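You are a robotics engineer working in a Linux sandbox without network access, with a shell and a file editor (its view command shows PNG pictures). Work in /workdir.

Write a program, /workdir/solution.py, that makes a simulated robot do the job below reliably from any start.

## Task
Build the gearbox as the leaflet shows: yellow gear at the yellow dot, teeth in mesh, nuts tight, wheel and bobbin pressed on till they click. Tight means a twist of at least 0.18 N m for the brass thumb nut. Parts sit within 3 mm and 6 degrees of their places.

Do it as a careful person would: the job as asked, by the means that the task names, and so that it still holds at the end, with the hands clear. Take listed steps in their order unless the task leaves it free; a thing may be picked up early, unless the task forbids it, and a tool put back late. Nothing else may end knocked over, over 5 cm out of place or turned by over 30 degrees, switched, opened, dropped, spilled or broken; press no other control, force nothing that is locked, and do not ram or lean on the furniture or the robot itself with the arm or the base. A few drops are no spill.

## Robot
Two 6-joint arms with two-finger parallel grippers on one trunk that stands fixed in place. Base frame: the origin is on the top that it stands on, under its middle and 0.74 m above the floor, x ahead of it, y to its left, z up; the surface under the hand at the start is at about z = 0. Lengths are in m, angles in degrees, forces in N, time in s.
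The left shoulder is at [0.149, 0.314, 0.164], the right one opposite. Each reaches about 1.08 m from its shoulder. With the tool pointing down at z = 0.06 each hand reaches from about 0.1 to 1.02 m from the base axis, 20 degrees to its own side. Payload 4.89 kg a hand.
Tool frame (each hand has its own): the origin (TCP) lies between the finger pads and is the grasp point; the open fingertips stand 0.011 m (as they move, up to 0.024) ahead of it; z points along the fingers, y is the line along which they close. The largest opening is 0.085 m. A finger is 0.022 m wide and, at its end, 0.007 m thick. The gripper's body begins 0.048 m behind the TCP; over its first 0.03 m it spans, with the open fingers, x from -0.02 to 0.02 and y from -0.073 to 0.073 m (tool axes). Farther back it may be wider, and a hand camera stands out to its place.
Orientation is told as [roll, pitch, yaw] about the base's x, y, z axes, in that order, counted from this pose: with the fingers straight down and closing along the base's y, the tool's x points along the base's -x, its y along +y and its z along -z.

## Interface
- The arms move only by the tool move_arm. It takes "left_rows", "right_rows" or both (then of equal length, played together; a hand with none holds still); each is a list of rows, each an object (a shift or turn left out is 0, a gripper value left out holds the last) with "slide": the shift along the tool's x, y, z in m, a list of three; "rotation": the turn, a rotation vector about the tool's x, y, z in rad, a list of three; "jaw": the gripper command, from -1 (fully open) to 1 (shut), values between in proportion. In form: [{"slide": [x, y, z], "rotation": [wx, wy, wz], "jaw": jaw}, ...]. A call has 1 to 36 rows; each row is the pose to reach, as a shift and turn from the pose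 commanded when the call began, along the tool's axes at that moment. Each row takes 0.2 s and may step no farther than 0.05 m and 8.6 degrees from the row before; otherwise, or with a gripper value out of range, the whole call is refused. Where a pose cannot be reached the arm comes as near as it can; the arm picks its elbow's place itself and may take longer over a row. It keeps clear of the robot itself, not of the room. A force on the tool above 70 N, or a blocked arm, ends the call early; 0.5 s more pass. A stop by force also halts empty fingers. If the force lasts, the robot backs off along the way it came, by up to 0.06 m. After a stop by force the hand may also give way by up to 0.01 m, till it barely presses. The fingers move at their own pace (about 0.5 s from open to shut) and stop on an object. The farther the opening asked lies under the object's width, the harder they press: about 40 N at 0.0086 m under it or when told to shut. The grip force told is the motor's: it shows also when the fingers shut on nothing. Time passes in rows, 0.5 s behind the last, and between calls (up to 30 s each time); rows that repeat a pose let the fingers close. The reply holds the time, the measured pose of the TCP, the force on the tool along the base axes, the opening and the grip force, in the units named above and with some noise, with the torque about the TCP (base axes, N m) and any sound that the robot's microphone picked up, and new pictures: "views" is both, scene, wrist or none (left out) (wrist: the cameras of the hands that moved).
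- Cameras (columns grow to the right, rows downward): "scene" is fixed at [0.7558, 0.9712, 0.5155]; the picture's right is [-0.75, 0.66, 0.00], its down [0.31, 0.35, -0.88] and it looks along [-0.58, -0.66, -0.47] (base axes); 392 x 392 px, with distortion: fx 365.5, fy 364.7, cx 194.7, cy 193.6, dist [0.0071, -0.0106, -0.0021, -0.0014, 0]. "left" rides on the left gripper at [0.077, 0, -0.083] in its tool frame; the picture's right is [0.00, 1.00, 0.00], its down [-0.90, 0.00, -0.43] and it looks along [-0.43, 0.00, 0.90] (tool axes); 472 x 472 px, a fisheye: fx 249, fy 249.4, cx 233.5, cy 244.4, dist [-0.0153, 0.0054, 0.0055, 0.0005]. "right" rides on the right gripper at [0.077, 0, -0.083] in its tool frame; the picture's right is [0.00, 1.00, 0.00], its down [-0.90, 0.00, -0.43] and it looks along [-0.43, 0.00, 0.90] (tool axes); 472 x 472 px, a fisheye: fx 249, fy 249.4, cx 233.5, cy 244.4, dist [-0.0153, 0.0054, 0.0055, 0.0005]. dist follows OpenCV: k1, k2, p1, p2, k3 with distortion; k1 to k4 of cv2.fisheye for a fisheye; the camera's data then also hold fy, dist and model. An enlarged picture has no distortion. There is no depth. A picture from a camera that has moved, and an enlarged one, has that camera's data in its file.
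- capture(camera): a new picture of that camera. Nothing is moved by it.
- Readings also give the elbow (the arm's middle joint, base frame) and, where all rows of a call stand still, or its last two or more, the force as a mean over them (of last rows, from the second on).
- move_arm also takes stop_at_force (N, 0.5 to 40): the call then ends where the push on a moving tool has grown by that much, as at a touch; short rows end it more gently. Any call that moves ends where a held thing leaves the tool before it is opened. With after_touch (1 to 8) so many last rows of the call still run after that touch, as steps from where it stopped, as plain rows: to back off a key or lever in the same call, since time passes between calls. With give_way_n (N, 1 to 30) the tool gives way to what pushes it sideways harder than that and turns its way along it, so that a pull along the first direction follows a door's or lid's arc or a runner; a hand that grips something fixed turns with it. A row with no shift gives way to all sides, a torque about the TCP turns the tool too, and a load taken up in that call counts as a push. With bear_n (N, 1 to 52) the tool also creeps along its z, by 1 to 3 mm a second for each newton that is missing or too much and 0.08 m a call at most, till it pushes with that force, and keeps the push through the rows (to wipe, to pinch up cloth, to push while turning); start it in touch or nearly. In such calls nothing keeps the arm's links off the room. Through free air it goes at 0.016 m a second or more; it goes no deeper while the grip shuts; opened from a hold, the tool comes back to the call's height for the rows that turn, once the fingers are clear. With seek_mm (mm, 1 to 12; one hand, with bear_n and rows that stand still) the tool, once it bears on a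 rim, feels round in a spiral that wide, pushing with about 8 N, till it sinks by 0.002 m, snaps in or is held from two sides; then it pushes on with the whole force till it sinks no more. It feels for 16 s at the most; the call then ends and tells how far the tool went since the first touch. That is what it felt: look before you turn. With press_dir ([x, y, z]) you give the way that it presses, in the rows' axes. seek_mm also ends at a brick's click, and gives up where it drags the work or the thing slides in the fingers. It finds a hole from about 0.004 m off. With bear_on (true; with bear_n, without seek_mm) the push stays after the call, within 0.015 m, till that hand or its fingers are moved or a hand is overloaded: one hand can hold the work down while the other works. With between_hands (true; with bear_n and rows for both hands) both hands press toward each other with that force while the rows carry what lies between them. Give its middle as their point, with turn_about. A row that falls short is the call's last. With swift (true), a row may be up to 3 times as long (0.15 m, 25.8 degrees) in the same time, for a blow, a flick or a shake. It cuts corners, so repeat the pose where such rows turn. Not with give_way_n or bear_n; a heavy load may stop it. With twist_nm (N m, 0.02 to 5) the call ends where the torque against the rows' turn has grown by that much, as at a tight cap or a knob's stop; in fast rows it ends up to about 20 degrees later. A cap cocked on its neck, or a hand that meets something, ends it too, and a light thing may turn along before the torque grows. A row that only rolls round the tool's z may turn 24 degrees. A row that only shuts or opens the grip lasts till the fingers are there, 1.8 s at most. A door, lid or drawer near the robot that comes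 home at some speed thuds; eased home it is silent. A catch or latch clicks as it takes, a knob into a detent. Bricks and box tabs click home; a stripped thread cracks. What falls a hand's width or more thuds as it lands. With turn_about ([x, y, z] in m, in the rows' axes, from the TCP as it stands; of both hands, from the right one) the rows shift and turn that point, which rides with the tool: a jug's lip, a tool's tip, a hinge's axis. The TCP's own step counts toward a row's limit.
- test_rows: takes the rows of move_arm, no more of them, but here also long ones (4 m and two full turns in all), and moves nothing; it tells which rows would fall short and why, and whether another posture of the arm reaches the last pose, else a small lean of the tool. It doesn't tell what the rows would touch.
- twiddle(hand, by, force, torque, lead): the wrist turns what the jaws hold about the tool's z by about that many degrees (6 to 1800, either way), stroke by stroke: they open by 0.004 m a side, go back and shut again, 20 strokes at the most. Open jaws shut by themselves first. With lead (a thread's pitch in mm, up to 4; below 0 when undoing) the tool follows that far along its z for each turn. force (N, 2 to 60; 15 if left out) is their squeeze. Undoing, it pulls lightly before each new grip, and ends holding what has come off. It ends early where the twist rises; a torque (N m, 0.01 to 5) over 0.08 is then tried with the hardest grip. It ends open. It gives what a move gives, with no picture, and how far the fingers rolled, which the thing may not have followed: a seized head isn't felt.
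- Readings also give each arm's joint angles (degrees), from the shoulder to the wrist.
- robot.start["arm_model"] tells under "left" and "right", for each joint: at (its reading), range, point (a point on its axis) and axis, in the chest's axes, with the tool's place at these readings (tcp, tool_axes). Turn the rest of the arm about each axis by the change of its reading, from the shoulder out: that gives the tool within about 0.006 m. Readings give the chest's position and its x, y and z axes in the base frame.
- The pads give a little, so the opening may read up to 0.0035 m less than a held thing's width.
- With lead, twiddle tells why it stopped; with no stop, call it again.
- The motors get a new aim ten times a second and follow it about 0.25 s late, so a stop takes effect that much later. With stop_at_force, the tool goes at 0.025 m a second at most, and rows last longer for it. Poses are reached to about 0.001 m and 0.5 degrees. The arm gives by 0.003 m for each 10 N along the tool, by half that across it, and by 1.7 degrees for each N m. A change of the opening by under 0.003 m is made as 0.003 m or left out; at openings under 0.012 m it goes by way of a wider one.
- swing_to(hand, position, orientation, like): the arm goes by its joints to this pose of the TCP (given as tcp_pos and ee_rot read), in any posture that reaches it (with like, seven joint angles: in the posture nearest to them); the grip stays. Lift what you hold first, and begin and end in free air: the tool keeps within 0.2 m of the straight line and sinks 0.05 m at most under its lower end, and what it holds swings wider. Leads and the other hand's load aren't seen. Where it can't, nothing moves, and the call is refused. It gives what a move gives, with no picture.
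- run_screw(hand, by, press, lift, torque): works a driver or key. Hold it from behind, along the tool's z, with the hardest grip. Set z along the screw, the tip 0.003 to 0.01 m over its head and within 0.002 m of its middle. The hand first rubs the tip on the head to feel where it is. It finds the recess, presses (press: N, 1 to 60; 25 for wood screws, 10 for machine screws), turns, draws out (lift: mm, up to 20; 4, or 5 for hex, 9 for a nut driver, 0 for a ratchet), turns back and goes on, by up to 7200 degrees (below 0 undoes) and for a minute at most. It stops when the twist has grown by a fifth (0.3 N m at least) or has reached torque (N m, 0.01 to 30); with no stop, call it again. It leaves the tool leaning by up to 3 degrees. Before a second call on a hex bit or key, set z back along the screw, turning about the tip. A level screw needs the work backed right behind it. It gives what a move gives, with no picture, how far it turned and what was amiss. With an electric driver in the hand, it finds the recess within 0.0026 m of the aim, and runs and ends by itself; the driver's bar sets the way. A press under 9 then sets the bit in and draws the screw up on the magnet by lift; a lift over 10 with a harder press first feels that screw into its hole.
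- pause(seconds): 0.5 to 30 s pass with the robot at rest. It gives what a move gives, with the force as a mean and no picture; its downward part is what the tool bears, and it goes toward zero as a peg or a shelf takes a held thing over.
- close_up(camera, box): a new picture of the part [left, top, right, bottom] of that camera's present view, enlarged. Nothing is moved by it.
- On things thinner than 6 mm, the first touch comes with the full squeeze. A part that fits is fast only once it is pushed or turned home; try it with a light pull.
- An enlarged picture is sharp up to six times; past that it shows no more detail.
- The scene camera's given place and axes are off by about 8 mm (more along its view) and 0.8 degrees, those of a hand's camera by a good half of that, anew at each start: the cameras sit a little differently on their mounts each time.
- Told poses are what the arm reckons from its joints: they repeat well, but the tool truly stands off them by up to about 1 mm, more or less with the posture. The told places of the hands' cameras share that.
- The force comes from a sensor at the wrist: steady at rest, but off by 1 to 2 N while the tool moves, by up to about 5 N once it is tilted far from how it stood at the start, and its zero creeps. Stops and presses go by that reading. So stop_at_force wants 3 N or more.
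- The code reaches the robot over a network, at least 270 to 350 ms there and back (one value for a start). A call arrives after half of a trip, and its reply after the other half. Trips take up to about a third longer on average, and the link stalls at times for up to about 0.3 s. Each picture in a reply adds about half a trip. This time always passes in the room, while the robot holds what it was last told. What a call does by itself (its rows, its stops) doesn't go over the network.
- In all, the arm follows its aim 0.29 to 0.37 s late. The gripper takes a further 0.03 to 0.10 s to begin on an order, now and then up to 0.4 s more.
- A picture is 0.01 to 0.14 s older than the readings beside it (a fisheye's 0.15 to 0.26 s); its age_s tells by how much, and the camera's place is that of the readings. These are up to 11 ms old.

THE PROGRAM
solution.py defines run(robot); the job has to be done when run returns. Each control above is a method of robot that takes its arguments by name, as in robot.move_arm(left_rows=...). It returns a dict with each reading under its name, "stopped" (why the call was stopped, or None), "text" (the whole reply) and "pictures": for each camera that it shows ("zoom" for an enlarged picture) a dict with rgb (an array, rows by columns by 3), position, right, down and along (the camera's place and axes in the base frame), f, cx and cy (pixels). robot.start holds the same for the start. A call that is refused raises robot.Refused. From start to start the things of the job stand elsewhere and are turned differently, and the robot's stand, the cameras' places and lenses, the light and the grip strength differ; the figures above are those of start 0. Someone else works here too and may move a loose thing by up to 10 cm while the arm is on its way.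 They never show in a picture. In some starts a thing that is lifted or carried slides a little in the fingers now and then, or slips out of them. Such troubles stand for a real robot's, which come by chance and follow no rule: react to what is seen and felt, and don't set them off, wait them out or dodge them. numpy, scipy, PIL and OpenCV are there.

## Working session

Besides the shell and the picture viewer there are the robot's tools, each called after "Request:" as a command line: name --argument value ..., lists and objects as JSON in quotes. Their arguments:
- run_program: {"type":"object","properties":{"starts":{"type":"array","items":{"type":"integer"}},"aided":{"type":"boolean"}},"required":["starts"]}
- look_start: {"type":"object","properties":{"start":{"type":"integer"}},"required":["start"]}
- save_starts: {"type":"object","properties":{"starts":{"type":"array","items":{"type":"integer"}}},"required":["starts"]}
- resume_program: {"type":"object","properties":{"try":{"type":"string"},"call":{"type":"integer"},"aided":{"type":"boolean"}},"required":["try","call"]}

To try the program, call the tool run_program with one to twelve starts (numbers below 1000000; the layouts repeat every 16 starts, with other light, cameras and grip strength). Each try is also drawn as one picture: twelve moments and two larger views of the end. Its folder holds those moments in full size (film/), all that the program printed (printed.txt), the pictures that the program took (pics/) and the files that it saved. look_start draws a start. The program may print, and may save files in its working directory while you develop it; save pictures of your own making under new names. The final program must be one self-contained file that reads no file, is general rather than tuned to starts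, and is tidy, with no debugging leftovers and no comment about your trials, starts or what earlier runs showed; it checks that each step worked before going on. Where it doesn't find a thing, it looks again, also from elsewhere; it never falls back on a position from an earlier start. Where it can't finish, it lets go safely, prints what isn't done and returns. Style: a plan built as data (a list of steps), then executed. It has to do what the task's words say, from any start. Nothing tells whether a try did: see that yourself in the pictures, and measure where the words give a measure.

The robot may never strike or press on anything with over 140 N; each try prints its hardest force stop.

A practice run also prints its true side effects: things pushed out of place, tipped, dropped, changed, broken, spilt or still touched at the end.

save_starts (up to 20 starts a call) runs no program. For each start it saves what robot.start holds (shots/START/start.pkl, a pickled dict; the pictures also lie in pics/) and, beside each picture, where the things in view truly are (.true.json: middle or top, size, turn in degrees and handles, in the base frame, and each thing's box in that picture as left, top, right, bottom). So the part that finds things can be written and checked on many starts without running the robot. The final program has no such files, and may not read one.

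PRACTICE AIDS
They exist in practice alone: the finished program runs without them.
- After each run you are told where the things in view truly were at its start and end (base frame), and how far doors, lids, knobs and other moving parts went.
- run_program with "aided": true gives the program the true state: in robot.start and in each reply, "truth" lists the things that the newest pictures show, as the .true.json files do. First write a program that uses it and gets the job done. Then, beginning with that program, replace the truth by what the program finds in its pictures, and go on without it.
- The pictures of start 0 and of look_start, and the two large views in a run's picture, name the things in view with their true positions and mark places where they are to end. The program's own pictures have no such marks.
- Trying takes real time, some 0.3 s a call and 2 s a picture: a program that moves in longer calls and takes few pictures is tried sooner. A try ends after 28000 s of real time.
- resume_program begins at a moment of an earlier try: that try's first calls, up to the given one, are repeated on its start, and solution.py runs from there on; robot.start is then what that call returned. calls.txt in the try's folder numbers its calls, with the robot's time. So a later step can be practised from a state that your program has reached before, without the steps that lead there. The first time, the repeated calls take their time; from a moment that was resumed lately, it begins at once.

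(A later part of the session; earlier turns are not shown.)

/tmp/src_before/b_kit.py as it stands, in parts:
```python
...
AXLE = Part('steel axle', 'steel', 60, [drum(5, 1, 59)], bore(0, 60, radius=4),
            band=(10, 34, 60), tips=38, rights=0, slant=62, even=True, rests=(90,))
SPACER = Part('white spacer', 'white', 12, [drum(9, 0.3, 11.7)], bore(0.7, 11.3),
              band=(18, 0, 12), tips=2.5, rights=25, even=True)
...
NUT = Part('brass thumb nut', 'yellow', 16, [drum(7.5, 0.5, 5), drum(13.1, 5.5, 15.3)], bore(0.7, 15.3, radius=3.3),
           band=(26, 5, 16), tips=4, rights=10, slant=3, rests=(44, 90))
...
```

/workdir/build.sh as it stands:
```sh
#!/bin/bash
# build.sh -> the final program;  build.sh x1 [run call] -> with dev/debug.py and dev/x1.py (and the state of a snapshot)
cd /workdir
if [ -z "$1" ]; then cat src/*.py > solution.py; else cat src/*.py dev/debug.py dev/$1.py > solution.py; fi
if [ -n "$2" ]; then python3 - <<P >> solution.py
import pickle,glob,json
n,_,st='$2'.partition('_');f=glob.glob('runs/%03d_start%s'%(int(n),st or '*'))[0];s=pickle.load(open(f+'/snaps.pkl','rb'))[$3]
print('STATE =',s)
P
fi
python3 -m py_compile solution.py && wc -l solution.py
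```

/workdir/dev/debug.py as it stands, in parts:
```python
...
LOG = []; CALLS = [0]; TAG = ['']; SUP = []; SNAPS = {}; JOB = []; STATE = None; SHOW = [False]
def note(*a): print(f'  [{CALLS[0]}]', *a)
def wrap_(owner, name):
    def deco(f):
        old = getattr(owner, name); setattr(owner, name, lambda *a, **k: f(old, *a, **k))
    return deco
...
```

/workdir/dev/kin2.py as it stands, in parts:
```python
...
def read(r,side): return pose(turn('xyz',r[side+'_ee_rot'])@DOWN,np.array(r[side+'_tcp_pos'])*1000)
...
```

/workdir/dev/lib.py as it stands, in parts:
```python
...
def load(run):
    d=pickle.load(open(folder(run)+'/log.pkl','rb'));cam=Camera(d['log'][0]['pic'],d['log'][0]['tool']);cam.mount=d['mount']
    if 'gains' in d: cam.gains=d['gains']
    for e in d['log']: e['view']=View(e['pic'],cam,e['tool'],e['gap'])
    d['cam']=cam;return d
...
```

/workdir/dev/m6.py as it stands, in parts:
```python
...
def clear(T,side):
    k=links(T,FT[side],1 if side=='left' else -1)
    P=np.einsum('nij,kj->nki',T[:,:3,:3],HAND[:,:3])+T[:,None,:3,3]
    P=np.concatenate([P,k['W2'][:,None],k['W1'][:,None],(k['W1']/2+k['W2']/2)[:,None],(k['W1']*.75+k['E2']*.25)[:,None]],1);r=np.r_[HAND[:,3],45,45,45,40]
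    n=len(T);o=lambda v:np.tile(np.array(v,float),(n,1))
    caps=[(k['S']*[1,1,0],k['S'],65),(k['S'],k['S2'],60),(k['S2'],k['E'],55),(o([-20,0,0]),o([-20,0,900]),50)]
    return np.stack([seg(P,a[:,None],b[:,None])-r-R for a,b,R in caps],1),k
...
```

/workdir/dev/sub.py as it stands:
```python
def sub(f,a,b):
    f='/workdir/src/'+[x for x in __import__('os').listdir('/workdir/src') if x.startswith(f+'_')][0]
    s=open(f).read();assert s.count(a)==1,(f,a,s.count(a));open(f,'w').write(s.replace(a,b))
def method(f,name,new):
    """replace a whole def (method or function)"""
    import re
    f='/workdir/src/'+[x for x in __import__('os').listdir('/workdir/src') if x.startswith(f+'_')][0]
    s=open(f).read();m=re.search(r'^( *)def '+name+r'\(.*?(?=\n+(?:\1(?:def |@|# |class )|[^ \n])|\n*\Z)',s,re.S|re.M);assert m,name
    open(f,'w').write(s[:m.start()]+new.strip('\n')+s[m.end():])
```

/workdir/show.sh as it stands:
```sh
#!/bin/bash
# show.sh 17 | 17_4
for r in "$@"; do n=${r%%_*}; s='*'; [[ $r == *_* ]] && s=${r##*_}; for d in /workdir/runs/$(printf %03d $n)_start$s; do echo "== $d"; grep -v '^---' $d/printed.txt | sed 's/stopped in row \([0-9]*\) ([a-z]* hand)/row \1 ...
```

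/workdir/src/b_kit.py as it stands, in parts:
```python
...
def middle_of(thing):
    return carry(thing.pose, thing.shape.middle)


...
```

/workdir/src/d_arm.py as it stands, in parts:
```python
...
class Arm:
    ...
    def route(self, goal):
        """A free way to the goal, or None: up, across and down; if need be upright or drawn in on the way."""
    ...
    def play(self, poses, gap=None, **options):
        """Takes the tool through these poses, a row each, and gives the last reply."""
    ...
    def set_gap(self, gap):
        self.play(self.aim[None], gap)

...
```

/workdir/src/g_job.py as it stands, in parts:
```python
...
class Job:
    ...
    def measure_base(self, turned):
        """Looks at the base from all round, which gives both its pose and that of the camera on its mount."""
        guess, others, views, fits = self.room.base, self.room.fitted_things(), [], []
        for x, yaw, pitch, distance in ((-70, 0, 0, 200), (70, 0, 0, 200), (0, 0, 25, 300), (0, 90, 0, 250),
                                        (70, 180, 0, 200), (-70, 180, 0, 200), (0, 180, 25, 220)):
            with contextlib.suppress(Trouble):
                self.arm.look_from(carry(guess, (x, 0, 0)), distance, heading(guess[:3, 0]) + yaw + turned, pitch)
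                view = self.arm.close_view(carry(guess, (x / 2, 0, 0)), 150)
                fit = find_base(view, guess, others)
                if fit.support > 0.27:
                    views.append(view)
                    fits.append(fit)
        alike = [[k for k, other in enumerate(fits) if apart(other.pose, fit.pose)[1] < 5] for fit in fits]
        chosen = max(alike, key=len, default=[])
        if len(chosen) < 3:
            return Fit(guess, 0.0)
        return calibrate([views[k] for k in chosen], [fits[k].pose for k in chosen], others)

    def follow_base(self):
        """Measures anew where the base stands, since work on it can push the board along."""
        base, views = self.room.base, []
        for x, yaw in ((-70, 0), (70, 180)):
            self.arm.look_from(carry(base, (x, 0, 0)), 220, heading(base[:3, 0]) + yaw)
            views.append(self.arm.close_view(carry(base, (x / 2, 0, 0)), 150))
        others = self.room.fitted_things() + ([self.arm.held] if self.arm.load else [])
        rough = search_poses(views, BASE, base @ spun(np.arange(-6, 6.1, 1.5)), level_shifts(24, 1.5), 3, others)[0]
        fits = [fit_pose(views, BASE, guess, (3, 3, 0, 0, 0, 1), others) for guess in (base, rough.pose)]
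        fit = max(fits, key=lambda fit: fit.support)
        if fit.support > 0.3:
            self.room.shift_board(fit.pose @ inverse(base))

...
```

```bash
cd /workdir && python3 - <<'E'
exec(open('/workdir/dev/sub.py').read())
sub('g','''        if fit.support > 0.3:
            self.room.shift_board''','''        if fit.support > 0.27:
            self.room.shift_board''')
E
for i in 0 4 5 6; do echo "--- x$i"; cat dev/x$i.py; done; cat brief.sh; for r in runs/01[789]* runs/02*; do grep -h "slipped" $r/printed.txt | sed "s|^|$(basename $r) |"; done
```

```text
--- x0

--- x4
def say(r): print('   TEXT', r['text'][:r['text'].find('left_tcp')][:700].replace('\n', ' | '), {k: r[k] for k in r if 'left' not in k and 'right' not in k and k not in ('text', 'pictures', 'chest axes', 'chest position')})
def run(robot):


    job = resumed(robot); arm = job.arm; room = job.room
    try:
        for step in PLAN:
            if step in room.fitted: continue
            TAG[0] = step.label; print(step.label)
            for k in range(3):
                try:
                    job.fetch(step.part); job.bring(step); state(job, step, 'hover'); break
                except Trouble as e:
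                    print('TROUBLE', e); arm.load = None; arm.aim = arm.tool; arm.set_gap(60)
            arm.feel(raised(arm.aim, -job.height_over_seat(step) - 8), 6); state(job, step, 'felt'); say(arm.reading)
            if step.way == 'screw_on':
                for k in range(8):
                    r = arm.call('twiddle', hand=arm.side, by=720, force=15, torque=0.25, lead=1.0); arm.aim = arm.tool; say(r); state(job, step, 'twiddled')
                    v = arm.close_view(middle_of(arm.held), 35)
                    if r['stopped'] or job.height_over_seat(step) < -1: break
            if step.way == 'press_on':
                for f in (15, 25, 40):
                    r = arm.play(arm.line(raised(arm.aim, -25), 2), stop_at_force=f); say(r); state(job, step, 'pressed')
                    v = arm.close_view(middle_of(arm.held), 40)
                    if 'click' in r['text']: break
            job.release(step); snap(job)
        for yaw in (0, 90, 180):
            arm.look_from(room.base[:3, 3] + 40 * UP, 230, heading(room.base[:3, 0]) + yaw, -20); arm.close_view(room.base[:3, 3] + 40 * UP, 130)
    except Exception: traceback.print_exc(file=__import__('sys').stdout)
    save(job)
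--- x5
@wrap_(Job, 'carry_out')
def _(old, job, step):
    if step is PLAN[9]: job.done.remove(step); job.last_seen = job.place_of(step, 0)[:3, 3]
    if step is PLAN[10]: return
    old(job, step)
--- x6
def run(robot):
    job = Job(robot); rng = np.random.default_rng(1); out = []
    for k in range(900):
        arm = job.arms[k % 2]
        tilt = rng.choice([0, 0, rng.uniform(0, 65), rng.uniform(0, 65)])
        p = arm.foot * [1, 1, 0] + rng.uniform(120, 290) * compass(-arm.outward * rng.uniform(-60, 110)) + rng.uniform(25, 160) * UP
        T = pose(p) @ facings(rng.uniform(0, 360), tilt * rng.choice([-1, 1]))[0]
        if rng.random() < 0.3: T = T @ spun(rng.uniform(0, 360))
        if arm.swing(T)[1] < 20 or abs(arm.posture(T[None])[1][0]) > 160: continue
        a, b = arm.polar(arm.tool), arm.polar(T); c = b.copy(); c[1] = max(b[1], 400); c[2] = 300; e = c.copy(); e[2] = b[2] + 30
        rows = arm.from_polar(np.r_[np.linspace(a, c, 7)[1:], np.linspace(c, e, 3)[1:], np.linspace(e, b, 4)[1:]])
        steps = inverse(arm.tool) @ rows
        rows = [{'slide': list(s[:3, 3] / 1000), 'rotation': list(Rotation.from_matrix(s[:3, :3]).as_rotvec())} for s in steps]
        try: r = robot.test_rows(**{arm.side + '_rows': rows})
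        except robot.Refused as x: out.append((arm.side, T, 'refused ' + str(x))); continue
        out.append((arm.side, T, r['text']))
    pickle.dump(out, open('reach.pkl', 'wb')); print('-' * 2600)
#!/bin/bash
# only what is out of the ordinary
/workdir/show.sh "$@" | python3 -c "
import sys,re
step=''
for l in sys.stdin:
    l=l.rstrip()
    if '(snap' in l: step=l;continue
    odd=not l.startswith(' [') or 'set down' in l or 'bear_n' in l or 'left the' in l or 'weight' in l and abs(float(l.split()[-1]))>2.4 or 'overview' in l and '[15]' not in l
    if 'inspect' in l: odd=('-> [' in l) or not re.search(r'tilt [012] ',l) or step!=''
    if 'picked' in l: odd='slant 0 tool 0' not in l and 'slant 0 tool 1 ' not in l
    if 'sight' in l: odd=float(l.split()[-1])<0.52
    if 'in hand' in l: odd=float(re.findall(r'0\.\d+',l)[-3])<0.47 or max(abs(float(x)) for x in l.split('shift [')[1].split(']')[0].split())>1.1 or 'lean 0 ' not in l and 'lean 1 ' not in l
    if 'base moved' in l: odd=max(abs(float(x)) for x in re.findall(r'-?\d+\.\d*',l.split('moved')[1].split(']')[0]))>0.7 or float(re.findall(r'0\.\d+',l)[-1])<0.45
    if 'move_arm' in l and 'stop_at' not in l and 'twist' not in l: odd=True
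    if odd:
        if step: print(step);step=''
        print(l[:190])
"
021_start54 nut tight at the yellow dot: the brass thumb nut slipped out of the fingers
021_start61 far nut tight: the brass thumb nut slipped out of the fingers
021_start62 yellow gear in mesh at the yellow dot: the small yellow gear slipped out of the fingers
022_start67 middle axle: the steel axle slipped out of the fingers
022_start69 bridge bar on the posts: the teal bridge bar slipped out of the fingers
022_start69 nut tight at the yellow dot: the brass thumb nut slipped out of the fingers
022_start76 blue gear on the middle axle: the blue double gear slipped out of the fingers
```

```bash
cd /workdir && for r in 21_54 21_61 21_62 22_67 22_69 22_76; do ./show.sh $r | grep -B3 -A4 "slipped" | cut -c1-210; echo; done
```

```text
 [227] lowered [ 0.6 0.1 -0. ]
 [230] sight [ 0.5 0.3 -0.3] spin 0 support 0.71
nut tight at the yellow dot (snap 230, t 531)
nut tight at the yellow dot: the brass thumb nut slipped out of the fingers
 [242] inspect [ 107. -207.] brass thumb nut -> brass thumb nut [ 105.7 -206. 22.4] tilt 0 [0.79]
 [248] picked brass thumb nut slant 10 tool 10 middle [ 6.4 0. 19.3] gap 24.8
 [248] set down
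 [250] in hand: tool 10 lean 0 shift [-0.1 0. 0.2] turn [-0.1 0.1 0. ] [0.8, 0.81, 0.8]

 [271] weight 1.7
 [272] picked brass thumb nut slant 55 tool 35 middle [ 1.9 -0.4 22.5] gap 26.1
 [272] set down
far nut tight: the brass thumb nut slipped out of the fingers
 [279] inspect [-61. 188.] brass thumb nut -> [0.0, 0.0]
 [279] overview (20, 90)
 [295] inspect [ 47. 138.] brass thumb nut -> [0.06, 0.2]
 [299] inspect [420. 463.] brass thumb nut -> [0.0, 0.0]

 [176] lowered [ 1. -0.1 1.3]
 [179] sight [0.4 0.1 2. ] spin -0 support 0.68
yellow gear in mesh at the yellow dot (snap 179, t 386)
yellow gear in mesh at the yellow dot: the small yellow gear slipped out of the fingers
 [191] inspect [ 167. -137.] small yellow gear -> small yellow gear [ 167.4 -136.8 43.5] tilt 0 [0.69]
 [197] picked small yellow gear slant 0 tool 0 middle [ 0.4 -0. 29.6] gap 17.3
 [199] in hand: tool 0 lean 0 shift [-0.3 0.1 -0.2] turn [ 0.2 -0.4 0.1] [0.65, 0.67, 0.57]
 [201] lowered [0.2 0.3 0.6]

 [88] lowered [0.4 0.2 1.6]
 [91] sight [ 0. -0.2 -0.2] spin 0 support 0.70
middle axle (snap 91, t 214)
middle axle: the steel axle slipped out of the fingers
 [103] inspect [212. -77.] steel axle -> steel axle [211.4 -77.8 48.8] tilt 0 [0.71]
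 [109] picked steel axle slant 0 tool 0 middle [-0. 0.2 32. ] gap 10.1
 [111] in hand: tool 0 lean 0 shift [-0. -0.1 -0.1] turn [-0.1 0.1 0. ] [0.7, 0.69, 0.63]
 [113] lowered [0.3 0.6 0.5]

 [182] lowered [ 0.1 -0. -0.1]
 [185] sight [0.2 0.3 0.3] spin -0 support 0.92
bridge bar on the posts (snap 185, t 421)
bridge bar on the posts: the teal bridge bar slipped out of the fingers
 [197] inspect [ 342. -209.] teal bridge bar -> teal bridge bar [ 342.2 -207.9 29.1] tilt 0 [0.64]
 [203] picked teal bridge bar slant 0 tool 0 middle [ 0.3 0.3 16.4] gap 32.1
 [205] in hand: tool 0 lean 0 shift [ 0.1 -0.4 0.1] turn [ 0.1 -0. 0.1] [0.49, 0.49, 0.47]
 [207] lowered [-0.1 0.2 -0.6]
--
nut tight at the yellow dot (snap 210, t 479)
 [216] picked brass thumb nut slant 10 tool 10 middle [ 5.9 0.2 19.5] gap 24.9
 [216] set down
nut tight at the yellow dot: the brass thumb nut slipped out of the fingers
 [224] inspect [ 100. -193.] brass thumb nut -> [0.0, 0.0]
 [224] overview (20, 90)
 [239] inspect [ 334. -551.] brass thumb nut -> brass thumb nut [ 334.5 -550.6 8.4] tilt 180 [0.62]
 [245] picked brass thumb nut slant 130 tool 50 middle [-4.1 -0.1 21.1] gap 25.2

 [199] sight [-0.2 0.5 -0.3] spin 0 support 0.89
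blue gear on the middle axle (snap 199, t 633)
 [205] picked blue double gear slant 0 tool 0 middle [ 1. 0.4 22.9] gap 33.5
blue gear on the middle axle: the blue double gear slipped out of the fingers
 [211] inspect [ 462. -349.] blue double gear -> blue double gear [ 463.1 -349.2 27. ] tilt 0 [0.65]
 [217] picked blue double gear slant 0 tool 0 middle [ 0.2 0. 22.5] gap 33.5
 [219] in hand: tool 0 lean 1 shift [-0. 0.1 -0.3] turn [ 0.1 -0.8 0. ] [0.64, 0.64, 0.64]
 [221] lowered [0.5 0.3 0. ]
```

```bash
cd /workdir && head -c 700 $(ls shots/2/pics/*right*.true.json | head -1); echo; cat > dev/x7.py <<'E'
RNG = []; WANT = set(); TRUTH = {}
@wrap_(Job, 'carry_out')
def _(old, job, step):
    if not RNG: RNG.append(np.random.default_rng(int(job.arm.first_view.rgb.sum()) % 100000))
    WANT.clear()
    if RNG[0].random() < {AXLE: .3, SPACER: .25, NUT: .25}.get(step.part, .6): WANT.add(1)
    old(job, step)
@wrap_(Arm, 'travel')
def _(old, arm, goals, costs, gap=None):
    if arm.load and WANT:
        WANT.clear(); route = arm.route(goals[np.argmin(costs)])
        if route is not None:
            k = 1 + int(RNG[0].random() * 0.6 * len(route)); arm.play(route[:k]); arm.play(np.array([arm.aim] * 2))
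            note('DROP', arm.load.shape.name, middle_of(arm.held), 'row', k, 'of', len(route))
            arm.set_gap(arm.load.shape.width + 12); arm.play(np.array([arm.aim] * 4)); arm.set_gap(0)
    return old(arm, goals, costs, gap)
@wrap_(Arm, 'call')
def _(old, self, control, **a):
    r = old(self, control, **a)
    if LOG and LOG[-1]['n'] == CALLS[0]: LOG[-1]['truth'] = r.get('truth')
    return r
E
./build.sh x7
```

```text
{"time_s": 0.0, "things": [{"name": "steel axle", "centre": [0.149, -0.014, 0.048], "size": [0.01, 0.01, 0.06], "yaw": -45.0, "tilt": 0, "foot_top_z": [0.018, 0.078]}, {"name": "steel axle", "centre": [0.18, -0.046, 0.048], "size": [0.01, 0.01, 0.06], "yaw": -45.0, "tilt": 0, "foot_top_z": [0.018, 0.078]}, {"name": "steel axle", "centre": [0.212, -0.078, 0.048], "size": [0.01, 0.01, 0.06], "yaw": -45.0, "tilt": 0, "foot_top_z": [0.018, 0.078], "box": [482, 98, 498, 115]}, {"name": "small yellow gear", "centre": [0.166, -0.138, 0.044], "size": [0.035, 0.034, 0.059], "yaw": -45.0, "tilt": 0, "foot_top_z": [0.014, 0.073], "box": [451, 51, 492, 98]}, {"name": "blue double gear", "centre": [0.482
1789 solution.py
```

Request:
run_program --starts '[2,13,4,8,19,25]' --aided true

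```text
start 2: the program ran to its end; ended at 1301 s after 558 calls; force stops 0; side effects: none; picture: runs/023_start2/film.png
truly, at the start (base frame, m): steel axle middle [0.149, -0.014, 0.048], turned -45.0 degrees; steel axle middle [0.18, -0.046, 0.048], turned -45.0 degrees; steel axle middle [0.212, -0.078, 0.048], turned -45.0 degrees; small yellow gear middle [0.166, -0.138, 0.044], turned -45.0 degrees; blue double gear middle [0.482, -0.318, 0.027], turned -18.0 degrees; white spacer middle [0.318, -0.45, 0.006], turned 69.0 degrees; white spacer middle [0.029, -0.145, 0.02], turned -171.0 degrees; large red gear middle [0.498, -0.518, 0.031], turned 58.0 degrees; teal bridge bar middle [0.343, -0.209, 0.03], turned -45.0 degrees; brass thumb nut middle [0.074, -0.209, 0.012], turned -165.0 degrees; brass thumb nut middle [0.363, -0.407, 0.022], turned -50.0 degrees; black hand wheel middle [0.106, -0.078, 0.023], turned -45.0 degrees; green bobbin middle [0.541, -0.399, 0.029], turned -45.0 degrees; gearbox leaflet middle [0.47, -0.063, 0.133], turned -41.0 degrees; gearbox base middle [0.269, -0.283, 0.052], turned -45.0 degrees; gearbox kit board middle [0.293, -0.258, 0.015], turned -45.0 degrees
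truly, at the end (base frame, m): steel axle middle [0.264, -0.277, 0.048], turned -144.0 degrees; steel axle middle [0.232, -0.246, 0.048], turned -15.0 degrees; steel axle middle [0.258, -0.173, 0.044], turned -67.0 degrees; small yellow gear middle [0.166, -0.138, 0.044], turned -45.0 degrees; blue double gear middle [0.482, -0.318, 0.027], turned -18.0 degrees; white spacer middle [0.318, -0.45, 0.006], turned 69.0 degrees; white spacer middle [0.029, -0.145, 0.02], turned -171.0 degrees; large red gear middle [0.498, -0.518, 0.031], turned 58.0 degrees; teal bridge bar middle [0.343, -0.209, 0.03], turned -45.0 degrees; brass thumb nut middle [0.074, -0.209, 0.012], turned -164.0 degrees; brass thumb nut middle [0.363, -0.407, 0.022], turned -50.0 degrees; black hand wheel middle [0.106, -0.078, 0.023], turned -45.0 degrees; green bobbin middle [0.541, -0.399, 0.029], turned -45.0 degrees
----------------------------------------------------------------------------------------------------------------------------------------------------------------------------------------------------------------------------------------------------------------------------------------------------------------------------------------------------------------------------------------------------------------------------------------------------------------------------------------------------------------------------------------------------------------------------------------------------------------------------------------------------------------------------------------------------------------------------------------------------------------------------------------------------------------------------------------------------------------------------------------------------------------------------------------------------------------------------------------------------------------------------------------------------------------------------------------------------------------------------------------------------------------------------------------------------------------------------------------------------------------------------------------------------------------------------------------------------------------------------------------------------------------------------------------------------------------------------------------------------------------------------------------------------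-----------------------------------------------------------------------------------------------------------------------------------------------------------------------------------------------------------------------------------------------------------------------------------------------------------------------------------------------------------------------------------------------------------------------------------------------------------------------------------------------------------------------------------------------------------------------------------------------------------------------------------------------------------------------------------------------------------------------------------------------------------------------------------------------------------------------------------------------------------------------------------------------------------------------------------------------------------------------------------------------------------------------------------------------

start 13: the program ran to its end; ended at 2211 s after 581 calls; force stops 1, the hardest at 75 N; side effects: none; picture: runs/023_start13/film.png
truly, at the start (base frame, m): steel axle middle [0.552, 0.417, 0.048], turned -135.0 degrees; steel axle middle [0.52, 0.385, 0.048], turned -135.0 degrees; steel axle middle [0.488, 0.354, 0.048], turned -135.0 degrees; small yellow gear middle [0.428, 0.4, 0.044], turned -135.0 degrees; blue double gear middle [0.259, 0.082, 0.027], turned -119.0 degrees; white spacer middle [0.1, 0.247, 0.009], turned -136.0 degrees; white spacer middle [0.423, 0.595, 0.006], turned -6.0 degrees; large red gear middle [0.112, 0.098, 0.038], turned -135.0 degrees; teal bridge bar middle [0.357, 0.223, 0.03], turned -135.0 degrees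; brass thumb nut middle [0.382, 0.462, 0.022], turned -108.0 degrees; brass thumb nut middle [0.038, 0.212, 0.008], turned 39.0 degrees; black hand wheel middle [0.488, 0.46, 0.023], turned -135.0 degrees; green bobbin middle [0.166, 0.025, 0.029], turned -135.0 degrees; gearbox leaflet middle [0.528, 0.127, 0.133], turned -134.0 degrees; gearbox kit board middle [0.308, 0.272, 0.015], turned -135.0 degrees; gearbox base middle [0.283, 0.297, 0.052], turned -135.0 degrees
truly, at the end (base frame, m): steel axle middle [0.288, 0.302, 0.048], turned -135.0 degrees; small yellow gear middle [0.32, 0.334, 0.06], turned -171.0 degrees; blue double gear middle [0.288, 0.302, 0.043], turned 9.0 degrees; white spacer middle [0.256, 0.27, 0.036], turned 86.0 degrees; white spacer middle [0.288, 0.302, 0.062], turned -37.0 degrees; large red gear middle [0.256, 0.27, 0.066], turned -98.0 degrees; teal bridge bar middle [0.162, 0.264, 0.04], turned 162.0 degrees; brass thumb nut middle [0.382, 0.462, 0.022], turned -108.0 degrees; brass thumb nut middle [0.038, 0.212, 0.008], turned 39.0 degrees; black hand wheel middle [0.488, 0.46, 0.023], turned -135.0 degrees; green bobbin middle [0.166, 0.025, 0.029], turned -135.0 degrees; gearbox base middle [0.283, 0.297, 0.052], turned -135.0 degrees; gearbox kit board middle [0.308, 0.272, 0.015], turned -135.0 degrees
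------------------------------------------------------------------------------------------------------------------------------------------------------------------------------------------------------------------------------------------------------------------------------------------------------------------------------------------------------------------------------------------------------------------------------------------------------------------------------------------------------------------------------------------------------------------------------------------------------------------------------------------------------------------------------------------------------------------------------------------------------------------------------------------------------------------------------------------------------------------------------------------------------------------------------------------------------------------------------------------------------------------------------------------------------------------------------------------------------------------------------------------------------------------------------------------------------------------------------------------------------------------------------------------------------------------------------------------------------------------------------------------------------------------------------------------------------------------------------------------------------------------------------------------------------------------------------------------------------------------------------------------------------------------------------------------------------------------------------------------------------------------------------------------------------------------------------------------------------------------------------------------------------------------------------------------------------------------------------------------------------------------------------------------------------------------------------------------------------------------------------------------------------------------------------------------------------------------------------------------------------------------------------------------------------------------------------------------------------------------------------------------------------------------------------------------------------------------------------------------------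---------------------------------------------------------------------------------------------------

start 4: the program ran to its end; ended at 1284 s after 444 calls; force stops 0; side effects: none; picture: runs/023_start4/film.png
truly, at the start (base frame, m): steel axle middle [0.148, -0.014, 0.048], turned -45.0 degrees; steel axle middle [0.18, -0.046, 0.048], turned -45.0 degrees; steel axle middle [0.212, -0.078, 0.048], turned -45.0 degrees; small yellow gear middle [0.166, -0.138, 0.044], turned -45.0 degrees; blue double gear middle [0.488, -0.324, 0.027], turned -150.0 degrees; white spacer middle [0.297, -0.486, 0.006], turned -137.0 degrees; white spacer middle [0.018, -0.163, 0.009], turned 140.0 degrees; large red gear middle [0.468, -0.454, 0.038], turned -45.0 degrees; teal bridge bar middle [0.343, -0.209, 0.03], turned -45.0 degrees; brass thumb nut middle [0.037, -0.188, 0.012], turned -38.0 degrees; brass thumb nut middle [0.355, -0.454, 0.022], turned 20.0 degrees; black hand wheel middle [0.106, -0.078, 0.023], turned -45.0 degrees; green bobbin middle [0.541, -0.399, 0.029], turned -45.0 degrees; gearbox leaflet middle [0.487, -0.088, 0.133], turned -46.0 degrees; gearbox base middle [0.269, -0.283, 0.052], turned -45.0 degrees; gearbox kit board middle [0.293, -0.258, 0.015], turned -45.0 degrees
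truly, at the end (base frame, m): steel axle middle [0.295, -0.309, 0.048], turned -104.0 degrees; steel axle middle [0.264, -0.277, 0.048], turned -91.0 degrees; steel axle middle [0.232, -0.246, 0.048], turned 32.0 degrees; small yellow gear middle [0.232, -0.246, 0.06], turned -46.0 degrees; blue double gear middle [0.264, -0.278, 0.043], turned -81.0 degrees; white spacer middle [0.295, -0.309, 0.036], turned -107.0 degrees; white spacer middle [0.263, -0.277, 0.062], turned 69.0 degrees; large red gear middle [0.295, -0.309, 0.066], turned -27.0 degrees; teal bridge bar middle [0.269, -0.283, 0.073], turned -45.0 degrees; brass thumb nut middle [0.339, -0.354, 0.085], turned 124.0 degrees; brass thumb nut middle [0.198, -0.212, 0.085], turned -7.0 degrees; black hand wheel middle [0.232, -0.246, 0.088], turned -75.0 degrees; green bobbin middle [0.295, -0.309, 0.094], turned -45.0 degrees; gearbox base middle [0.269, -0.283, 0.052], turned -45.0 degrees
----------------------------------------------------------------------------------------------------------------------------------------------------------------------------------------------------------------------------------------------------------------------------------------------------------------------------------------------------------------------------------------------------------------------------------------------------------------------------------------------------------------------------------------------------------------------------------------------------------------------------------------------------------------------------------------------------------------------------------------------------------------------------------------------------------------------------------------------------------------------------------------------------------------------------------------------------------------------------------------------------------------------------------------------------------------------------------------------------------------------------------------------------------------------------------------------------------------------------------------------------------------------------------------------------------------------------------------------------------------------------------------------------------------------------------------------------------------------------------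-----------------------------------------------------------------------------------------------------------------------------------------------------------------------------------------------------------------------------------------------------------------------------------------------------------------------------------------------------------------------------------------------------------------------------------------------------------------------------------------------------------------------------------------------------------------------------------------------------------------------------------------------------------------------------------------------------------------------------------------------------------------------------------------------------------------------------------------------------------------------------------------------------------------------------------------------------------------------------------------------------------------------------------------------------------------------------------------------------------------

start 8: the program ran to its end; ended at 1344 s after 463 calls; force stops 0; side effects: none; picture: runs/023_start8/film.png
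truly, at the start (base frame, m): steel axle middle [0.148, -0.014, 0.048], turned -45.0 degrees; steel axle middle [0.18, -0.046, 0.048], turned -45.0 degrees; steel axle middle [0.212, -0.078, 0.048], turned -45.0 degrees; small yellow gear middle [0.166, -0.138, 0.044], turned -45.0 degrees; blue double gear middle [0.463, -0.35, 0.027], turned -45.0 degrees; white spacer middle [0.289, -0.476, 0.006], turned -92.0 degrees; white spacer middle [0.091, -0.134, 0.02], turned 96.0 degrees; large red gear middle [0.468, -0.454, 0.038], turned -45.0 degrees; teal bridge bar middle [0.343, -0.209, 0.03], turned -45.0 degrees; brass thumb nut middle [0.111, -0.214, 0.022], turned 131.0 degrees; brass thumb nut middle [0.398, -0.498, 0.022], turned 27.0 degrees; black hand wheel middle [0.106, -0.078, 0.023], turned -45.0 degrees; green bobbin middle [0.541, -0.399, 0.029], turned -45.0 degrees; gearbox leaflet middle [0.431, -0.064, 0.133], turned -46.0 degrees
truly, at the end (base frame, m): steel axle middle [0.232, -0.245, 0.048], turned -14.0 degrees; steel axle middle [0.263, -0.277, 0.048], turned -75.0 degrees; small yellow gear middle [0.231, -0.245, 0.06], turned -46.0 degrees; blue double gear middle [0.264, -0.277, 0.043], turned 28.0 degrees; white spacer middle [0.296, -0.31, 0.036], turned -62.0 degrees; white spacer middle [0.264, -0.277, 0.062], turned 66.0 degrees; large red gear middle [0.296, -0.309, 0.066], turned -27.0 degrees; teal bridge bar middle [0.269, -0.283, 0.073], turned -45.0 degrees; brass thumb nut middle [0.198, -0.212, 0.085], turned 76.0 degrees; brass thumb nut middle [0.339, -0.354, 0.085], turned 73.0 degrees; black hand wheel middle [0.231, -0.245, 0.088], turned -111.0 degrees; green bobbin middle [0.296, -0.309, 0.094], turned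 -45.0 degrees; gearbox base middle [0.269, -0.283, 0.052], turned -45.0 degrees
---------------------------------------------------------------------------------------------------------------------------------------------------------------------------------------------------------------------------------------------------------------------------------------------------------------------------------------------------------------------------------------------------------------------------------------------------------------------------------------------------------------------------------------------------------------------------------------------------------------------------------------------------------------------------------------------------------------------------------------------------------------------------------------------------------------------------------------------------------------------------------------------------------------------------------------------------------------------------------------------------------------------------------------------------------------------------------------------------------------------------------------------------------------------------------------------------------------------------------------------------------------------------------------------------------------------------------------------------------------------------------------------------------------------------------------------------------------------------------------------------------------------------------------------------------------------------------------------------------------------------------------------------------------------------------------------------------------------------------------------------------------------------------------------------------------------------------------------------------------------------------------------------------------------------------------------------------------------------------------------------------------------------------------------------------------------------------------------------------------------------------------------------------------------------------------------------------------------------------------------------------------------------------------------------------------------------------------------------------------------------------------------------------------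------------------------------------------------------------------------------------------------------------------------------------------------------------------------------------

start 19: the program ran to its end; ended at 1436 s after 529 calls; force stops 0; side effects: none; picture: runs/023_start19/film.png
truly, at the start (base frame, m): steel axle middle [0.148, -0.014, 0.048], turned -45.0 degrees; steel axle middle [0.18, -0.046, 0.048], turned -45.0 degrees; steel axle middle [0.212, -0.078, 0.048], turned -45.0 degrees; small yellow gear middle [0.166, -0.138, 0.044], turned -45.0 degrees; blue double gear middle [0.463, -0.35, 0.027], turned -45.0 degrees; white spacer middle [0.289, -0.476, 0.006], turned 52.0 degrees; white spacer middle [0.063, -0.161, 0.02], turned -148.0 degrees; large red gear middle [0.426, -0.469, 0.038], turned -108.0 degrees; teal bridge bar middle [0.343, -0.209, 0.03], turned -45.0 degrees; brass thumb nut middle [0.115, -0.203, 0.022], turned 82.0 degrees; brass thumb nut middle [0.32, -0.455, 0.012], turned -107.0 degrees; black hand wheel middle [0.106, -0.078, 0.023], turned -45.0 degrees; green bobbin middle [0.541, -0.399, 0.029], turned -45.0 degrees; gearbox leaflet middle [0.535, -0.118, 0.133], turned -43.0 degrees; gearbox kit board middle [0.293, -0.258, 0.015], turned -45.0 degrees; gearbox base middle [0.269, -0.283, 0.052], turned -45.0 degrees
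truly, at the end (base frame, m): steel axle middle [0.295, -0.309, 0.048], turned -103.0 degrees; steel axle middle [0.264, -0.278, 0.048], turned -89.0 degrees; steel axle middle [0.232, -0.246, 0.048], turned -120.0 degrees; small yellow gear middle [0.232, -0.246, 0.06], turned 171.0 degrees; blue double gear middle [0.264, -0.278, 0.043], turned 27.0 degrees; white spacer middle [0.295, -0.309, 0.036], turned 179.0 degrees; white spacer middle [0.264, -0.278, 0.062], turned 122.0 degrees; large red gear middle [0.295, -0.309, 0.066], turned -63.0 degrees; teal bridge bar middle [0.269, -0.283, 0.073], turned -45.0 degrees; brass thumb nut middle [0.199, -0.212, 0.085], turned -175.0 degrees; brass thumb nut middle [0.11, -0.318, 0.012], turned -40.0 degrees; black hand wheel middle [0.106, -0.078, 0.023], turned -45.0 degrees; green bobbin middle [0.541, -0.399, 0.029], turned -45.0 degrees; gearbox base middle [0.269, -0.283, 0.052], turned -45.0 degrees
--------------------------------------------------------------------------------------------------------------------------------------------------------------------------------------------------------------------------------------------------------------------------------------------------------------------------------------------------------------------------------------------------------------------------------------------------------------------------------------------------------------------------------------------------------------------------------------------------------------------------------------------------------------------------------------------------------------------------------------------------------------------------------------------------------------------------------------------------------------------------------------------------------------------------------------------------------------------------------------------------------------------------------------------------------------------------------------------------------------------------------------------------------------------------------------------------------------------------------------------------------------------------------------------------------------------------------------------------------------------------------------------------------------------------------------------------------------------------------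-------------------------------------------------------------------------------------------------------------------------------------------------------------------------------------------------------------------------------------------------------------------------------------------------------------------------------------------------------------------------------------------------------------------------------------------------------------------------------------------------------------------------------------------------------------------------------------------------------------------------------------------------------------------------------------------------------------------------------------------------------------------------------------------------------------------------------------------------------------------------------------------------------------------------------------------------------------------------------------------------------------------------------------------------------------------------------------------------------------------

start 25: the program ran to its end; ended at 744 s after 315 calls; force stops 0; side effects: none; picture: runs/023_start25/film.png
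truly, at the start (base frame, m): steel axle middle [0.552, 0.417, 0.048], turned -135.0 degrees; steel axle middle [0.52, 0.385, 0.048], turned -135.0 degrees; steel axle middle [0.488, 0.354, 0.048], turned -135.0 degrees; small yellow gear middle [0.428, 0.4, 0.044], turned -135.0 degrees; blue double gear middle [0.216, 0.103, 0.027], turned -135.0 degrees; white spacer middle [0.1, 0.262, 0.006], turned -169.0 degrees; white spacer middle [0.431, 0.582, 0.006], turned -78.0 degrees; large red gear middle [0.112, 0.098, 0.038], turned -135.0 degrees; teal bridge bar middle [0.357, 0.223, 0.03], turned -135.0 degrees; brass thumb nut middle [0.397, 0.435, 0.022], turned 91.0 degrees; brass thumb nut middle [0.057, 0.194, 0.01], turned -103.0 degrees; black hand wheel middle [0.488, 0.46, 0.023], turned -135.0 degrees; green bobbin middle [0.166, 0.025, 0.029], turned -135.0 degrees; gearbox leaflet middle [0.421, 0.029, 0.133], turned -138.0 degrees; gearbox base middle [0.283, 0.297, 0.052], turned -135.0 degrees; gearbox kit board middle [0.308, 0.272, 0.015], turned -135.0 degrees
truly, at the end (base frame, m): steel axle middle [0.32, 0.334, 0.048], turned -167.0 degrees; steel axle middle [0.288, 0.302, 0.048], turned -135.0 degrees; steel axle middle [0.257, 0.27, 0.048], turned -133.0 degrees; small yellow gear middle [0.32, 0.334, 0.06], turned -171.0 degrees; blue double gear middle [0.289, 0.302, 0.043], turned -135.0 degrees; white spacer middle [0.289, 0.302, 0.062], turned -123.0 degrees; large red gear middle [0.257, 0.27, 0.066], turned -99.0 degrees; teal bridge bar middle [0.336, 0.251, 0.018], turned -135.0 degrees; brass thumb nut middle [0.397, 0.435, 0.022], turned 91.0 degrees; brass thumb nut middle [0.057, 0.194, 0.01], turned -103.0 degrees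; black hand wheel middle [0.488, 0.46, 0.023], turned -135.0 degrees; green bobbin middle [0.166, 0.025, 0.029], turned -135.0 degrees; gearbox base middle [0.283, 0.297, 0.052], turned -135.0 degrees; gearbox kit board middle [0.308, 0.272, 0.015], turned -135.0 degrees
---------------------------------------------------------------------------------------------------------------------------------------------------------------------------------------------------------------------------------------------------------------------------------------------------------------------------------------------------------------------------------------------------------------------------------------------------------------------------------------------------------------------------------------------------------------------------------------------------------------------------------------------------------------------------------------------------------------------------------------------------------------------------------------------------------------------------------------------------------------------------------------------------------------------------------------------------------------------------------------------------------------------------------------------------------------------------------------------------------------------------------------------------------------------------------------------------------------------------------------------------------------------------------------------------------------------------------------------------------------------------------------------------------------------------------------------------------------------------------------------------------------------------------------------------------------------------------------------------------------------------------------------------------------------------------------------------------------------------------------------------------------------------------------------------------------------------------------------------------------------------------------------------------------------------------------------------------------------------------------------------------------------------------------------------------------------------------------------------------------------------------------------------------------------------------------------------------------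------------------------------------------------------------------------------------------------------------------------------------------------------------------------------------------------------------------------------------------------------------------------------------------------------------------------------------------------------------------------------------
```

```bash
cd /workdir && ./brief.sh 23_2 | cut -c1-170 | head -70
```

```text
== /workdir/runs/023_start2
 [33] inspect [ 494. -515.] large red gear -> large red gear [ 498.8 -517.4 31.3] tilt 18 [0.18, 0.65]
 [49] inspect [ 72. -212.] brass thumb nut -> brass thumb nut [ 74.3 -208.9 11.7] tilt 60 [0.32, 0.74]
axle at the yellow dot (snap 77, t 218)
axle at the yellow dot: the steel axle slipped out of the fingers
middle axle (snap 106, t 271)
middle axle: the steel axle slipped out of the fingers
 [122] inspect [212. -78.] steel axle -> [0.23, 0.25]
 [122] overview (20, 90)
 [137] inspect [ 43. -198.] steel axle -> [0.13, 0.27]
 [141] inspect [ 141. -192.] steel axle -> [0.07, 0.0]
 [141] overview (-120, 0)
 [156] inspect [ 161. -352.] steel axle -> [0.04, 0.14]
 [165] inspect [ 93. -223.] steel axle -> [0.08, 0.39, 0.11, 0.39, 0.08, 0.29]
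 [174] inspect [ 61. -195.] steel axle -> [0.11, 0.42, 0.16, 0.37, 0.03, 0.24]
 [178] inspect [ 194. -340.] steel axle -> [0.07, 0.2]
 [178] overview (-40, 180)
 [194] inspect [ 151. -317.] steel axle -> [0.08, 0.14]
 [198] inspect [211. -80.] steel axle -> [0.12, 0.3]
 [202] inspect [ 260. -419.] steel axle -> [0.03, 0.12]
 [206] inspect [ 208. -260.] steel axle -> [0.13, 0.28]
 [210] inspect [ 308. -434.] steel axle -> [0.12, 0.34]
 [214] inspect [178. -47.] steel axle -> [0.23, 0.35]
 [218] inspect [ 296. -309.] steel axle -> [0.16, 0.22]
far axle (snap 231, t 575)
 [231] overview (20, 90)
 [246] inspect [148. -14.] steel axle -> [0.11, 0.37]
 [250] inspect [ 45. -196.] steel axle -> [0.08, 0.17]
 [254] inspect [ 369. -165.] steel axle -> [0.08, 0.19]
 [254] overview (-120, 0)
 [269] inspect [148. -14.] steel axle -> [0.14, 0.31]
 [274] inspect [ 160. -352.] steel axle -> [0.05, 0.16]
 [278] inspect [ 62. -195.] steel axle -> [0.12, 0.32]
 [282] inspect [ 94. -229.] steel axle -> [0.09, 0.33]
 [286] inspect [ 193. -342.] steel axle -> [0.05, 0.2]
 [286] overview (-40, 180)
 [301] inspect [148. -14.] steel axle -> [0.12, 0.27]
 [305] inspect [ 259. -419.] steel axle -> [0.09, 0.17]
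 [309] inspect [ 297. -311.] steel axle -> [0.16, 0.27]
 [314] inspect [ 152. -315.] steel axle -> [0.06, 0.12]
 [318] inspect [ 215. -199.] steel axle -> [0.23, 0.35]
 [322] inspect [211. -80.] steel axle -> [0.31, 0.33]
 [326] inspect [ 208. -260.] steel axle -> [0.11, 0.27]
 [330] inspect [ 315. -367.] steel axle -> steel axle [ 306.1 -367.5 27.3] tilt 89 [0.22, 0.58]
far axle: the steel axle lies where the hand cannot take it
 [336] inspect [ 306. -368.] steel axle -> [0.16, 0.33]
 [336] overview (20, 90)
 [351] inspect [148. -14.] steel axle -> [0.12, 0.31]
 [355] inspect [ 45. -197.] steel axle -> [0.13, 0.21]
 [359] inspect [ 251. -155.] steel axle -> [0.05, 0.33]
 [359] overview (-120, 0)
 [375] inspect [148. -14.] steel axle -> [0.14, 0.27]
 [380] inspect [ 160. -352.] steel axle -> [0.05, 0.15]
 [384] inspect [ 61. -195.] steel axle -> [0.11, 0.24]
 [388] inspect [ 93. -222.] steel axle -> [0.08, 0.33]
 [392] inspect [ 193. -344.] steel axle -> [0.05, 0.18]
 [392] overview (-40, 180)
 [408] inspect [148. -14.] steel axle -> [0.1, 0.27]
 [413] inspect [ 152. -316.] steel axle -> [0.07, 0.15]
 [417] inspect [ 260. -419.] steel axle -> [0.03, 0.15]
 [421] inspect [211. -80.] steel axle -> [0.16, 0.32]
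 [425] inspect [ 62. -191.] steel axle -> [0.1, 0.34]
 [429] inspect [ 208. -260.] steel axle -> [0.11, 0.25]
 [433] inspect [ 5. -103.] steel axle -> [0.11, 0.26]
 [437] inspect [ 214. -206.] steel axle -> [0.3, 0.27]
far axle: no steel axle is to be seen
 [443] inspect [ 306. -368.] steel axle -> [0.13, 0.36]
 [443] overview (20, 90)
 [457] inspect [148. -14.] steel axle -> [0.12, 0.3]
 [461] inspect [ 42. -199.] steel axle -> [0.08, 0.14]
```

```bash
cd /workdir && ./show.sh 23_25 | sed -n '/^bridge bar on the posts (/,$p' | cut -c1-200 | head -50; echo ======; ./show.sh 23_13 | sed -n '/^bridge bar on the posts (/,$p' | cut -c1-220 | head -70
```

```text
bridge bar on the posts (snap 250, t 520)
 [256] picked teal bridge bar slant 0 tool 0 middle [ 0.2 0.2 15.8] gap 32.0
 [258] DROP teal bridge bar [335.8 250.6 117.2] row 4 of 7
 [259] move_arm {} {'stopped': None, 'heard': 'thud', 'truth': [{'name': 'steel axle', 'centre': [0.32, 0.334, 0.048], 'size': [0.01, 0.01, 0.06], 'yaw': -167.0, 'tilt': 0, 'foot_top_z': [0.018, 0.078
bridge bar on the posts: the teal bridge bar slipped out of the fingers
 [267] inspect [357. 223.] teal bridge bar -> [0.0, 0.0]
 [267] overview (20, 90)
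 [281] inspect [335. 250.] teal bridge bar -> teal bridge bar [336.2 250.4 17.6] tilt 0 [0.78]
bridge bar on the posts: the teal bridge bar lies where the hand cannot take it
 [287] inspect [336. 250.] teal bridge bar -> teal bridge bar [336.3 250.5 17.4] tilt 0 [0.8]
bridge bar on the posts: the teal bridge bar lies where the hand cannot take it
 [293] inspect [336. 251.] teal bridge bar -> teal bridge bar [336.2 250.4 17.6] tilt 0 [0.8]
bridge bar on the posts: the teal bridge bar lies where the hand cannot take it
 [298] inspect [336. 250.] teal bridge bar -> teal bridge bar [336.2 250.6 17.7] tilt 0 [0.77]
bridge bar on the posts: the teal bridge bar lies where the hand cannot take it
 [303] inspect [336. 251.] teal bridge bar -> teal bridge bar [336.1 250.5 17.9] tilt 0 [0.79]
bridge bar on the posts: the teal bridge bar lies where the hand cannot take it
 [308] inspect [336. 251.] teal bridge bar -> teal bridge bar [336.2 250.4 18. ] tilt 0 [0.75]
bridge bar on the posts: the teal bridge bar lies where the hand cannot take it
 [313] inspect [336. 250.] teal bridge bar -> teal bridge bar [336.2 250.5 17.3] tilt 0 [0.78]
bridge bar on the posts: the teal bridge bar lies where the hand cannot take it
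Stopped: gave up after 8 tries
Not done: bridge bar on the posts, nut tight at the yellow dot, far nut tight, bobbin clicked onto the red gear, hand wheel clicked onto the yellow gear
======
bridge bar on the posts (snap 251, t 533)
 [257] picked teal bridge bar slant 0 tool 0 middle [ 0.4 0.4 16.8] gap 31.8
 [259] DROP teal bridge bar [335.6 251. 116.1] row 4 of 7
 [260] move_arm {} {'stopped': None, 'heard': 'thud', 'truth': [{'name': 'steel axle', 'centre': [0.32, 0.334, 0.048], 'size': [0.01, 0.01, 0.06], 'yaw': -165.0, 'tilt': 0, 'foot_top_z': [0.018, 0.078]}, {'name': 'steel 
bridge bar on the posts: the teal bridge bar slipped out of the fingers
 [268] inspect [357. 223.] teal bridge bar -> [0.0, 0.0]
 [268] overview (20, 90)
 [282] inspect [282. 195.] teal bridge bar -> [0.37, 0.36]
 [291] inspect [366. 279.] teal bridge bar -> teal bridge bar [365.5 279.6 18.1] tilt 0 [0.34, 0.42, 0.44, 0.44, 0.47, 0.48]
bridge bar on the posts: the teal bridge bar lies where the hand cannot take it
 [302] inspect [365. 280.] teal bridge bar -> [0.43, 0.45, 0.39, 0.4, 0.44, 0.46]
 [302] overview (20, 90)
 [320] inspect [282. 194.] teal bridge bar -> [0.4, 0.37, 0.37, 0.37, 0.35, 0.37]
 [328] inspect [366. 279.] teal bridge bar -> teal bridge bar [365.9 280. 18. ] tilt 0 [0.49, 0.0, 0.49, 0.49, 0.41, 0.43]
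bridge bar on the posts: the teal bridge bar lies where the hand cannot take it
 [338] inspect [366. 280.] teal bridge bar -> teal bridge bar [365.6 279.2 17.8] tilt 0 [0.49, 0.49, 0.42, 0.42, 0.44, 0.43]
 [344] picked teal bridge bar slant 5 tool 5 middle [-6.2 0. 21.7] gap 31.8
 [346] in hand: tool 5 lean 0 shift [-0.6 0. 0. ] turn [ 0. 0.3 -0.1] [0.32, 0.32, 0.32]
 [349] sight [ 0.2 0.1 20.3] spin -0 support 0.30
 [350] move_arm {'bear_n': 13} {'stopped': None, 'truth': [{'name': 'steel axle', 'centre': [0.32, 0.334, 0.048], 'size': [0.01, 0.01, 0.06], 'yaw': -165.0, 'tilt': 0, 'foot_top_z': [0.018, 0.078]}, {'name': 'steel axle'
 [352] move_arm {'bear_n': 9, 'seek_mm': 2.5} {'stopped': None, 'truth': [{'name': 'steel axle', 'centre': [0.321, 0.334, 0.048], 'size': [0.01, 0.01, 0.06], 'yaw': -167.0, 'tilt': 1, 'foot_top_z': [0.018, 0.078]}, {'nam
 [354] move_arm {'bear_n': 9, 'seek_mm': 5} {'stopped': None, 'truth': [{'name': 'steel axle', 'centre': [0.319, 0.333, 0.048], 'size': [0.01, 0.01, 0.06], 'yaw': -168.0, 'tilt': 4, 'foot_top_z': [0.018, 0.079]}, {'name'
bridge bar on the posts: the teal bridge bar does not go on
 [362] move_arm {} {'stopped': 'row 4: the force on the tool passed its limit at 75 N (the readings are from after the stop)', 'hardest press of base, trunk or arm so far': '62 N', 'stops so far': '1, the hardest at 75 N
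 [364] base moved [-0.2 -0. 0. ] [0.36, 0.36]
 [364] set down
bridge bar on the posts: a move did not arrive (it fell short)
bridge bar on the posts: the camera cannot be brought to where it is needed
 [381] base moved [ 0.4 0.3 -0.1] [0.42, 0.42]
 [383] sight [-0.1 -0.1 18.3] spin -1 support 0.11
 [385] sight [-0.7 -0.1 16.7] spin -0 support 0.06
 [387] sight [-0.8 -0.8 -4.5] spin 0 support 0.14
 [391] inspect [282. 297.] teal bridge bar -> [0.07, 0.11]
 [391] overview (20, 90)
 [405] inspect [156. 271.] teal bridge bar -> [0.0, 0.0]
 [409] inspect [120. 310.] teal bridge bar -> [0.0, 0.19]
 [409] overview (-120, 0)
 [425] inspect [145. 273.] teal bridge bar -> [0.15, 0.26]
 [429] inspect [282. 223.] teal bridge bar -> [0.06, 0.08]
 [433] inspect [255. 225.] teal bridge bar -> [0.0, 0.14]
 [437] inspect [162. 291.] teal bridge bar -> [0.2, 0.21]
 [437] overview (-40, 180)
 [451] inspect [175. 259.] teal bridge bar -> [0.2, 0.27]
 [455] inspect [ 71. 278.] teal bridge bar -> [0.12, 0.25]
 [459] inspect [128. 299.] teal bridge bar -> [0.0, 0.25]
 [463] inspect [233. 207.] teal bridge bar -> [0.04, 0.0]
 [467] inspect [ 68. 311.] teal bridge bar -> [0.16, 0.2]
 [471] inspect [115. 253.] teal bridge bar -> [0.22, 0.11]
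 [475] inspect [ -4. 338.] teal bridge bar -> [0.0, 0.0]
bridge bar on the posts: no teal bridge bar is to be seen
 [483] base moved [-0.2 -0.1 0.1] [0.45, 0.45]
 [485] sight [-0.7 -0.2 12.1] spin -0 support 0.13
 [487] sight [-0.2 -0.3 12.6] spin -1 support 0.10
 [489] sight [-0.2 -0.4 13.1] spin -1 support 0.04
 [493] inspect [282. 297.] teal bridge bar -> [0.08, 0.04]
 [493] overview (20, 90)
 [507] inspect [156. 271.] teal bridge bar -> [0.0, 0.0]
 [511] inspect [123. 309.] teal bridge bar -> [0.0, 0.14]
 [511] overview (-120, 0)
 [527] inspect [144. 274.] teal bridge bar -> [0.15, 0.27]
 [531] inspect [283. 223.] teal bridge bar -> [0.06, 0.07]
 [535] inspect [255. 227.] teal bridge bar -> [0.0, 0.14]
 [539] inspect [253. 248.] teal bridge bar -> [0.1, 0.14]
 [539] overview (-40, 180)
 [553] inspect [209. 247.] teal bridge bar -> [0.13, 0.16]
 [557] inspect [ 97. 288.] teal bridge bar -> [0.2, 0.23]
 [561] inspect [122. 255.] teal bridge bar -> [0.0, 0.02]
 [565] inspect [162. 238.] teal bridge bar -> [0.0, 0.11]
 [569] inspect [236. 209.] teal bridge bar -> [0.03, 0.0]
 [573] inspect [ 71. 274.] teal bridge bar -> [0.07, 0.25]
```

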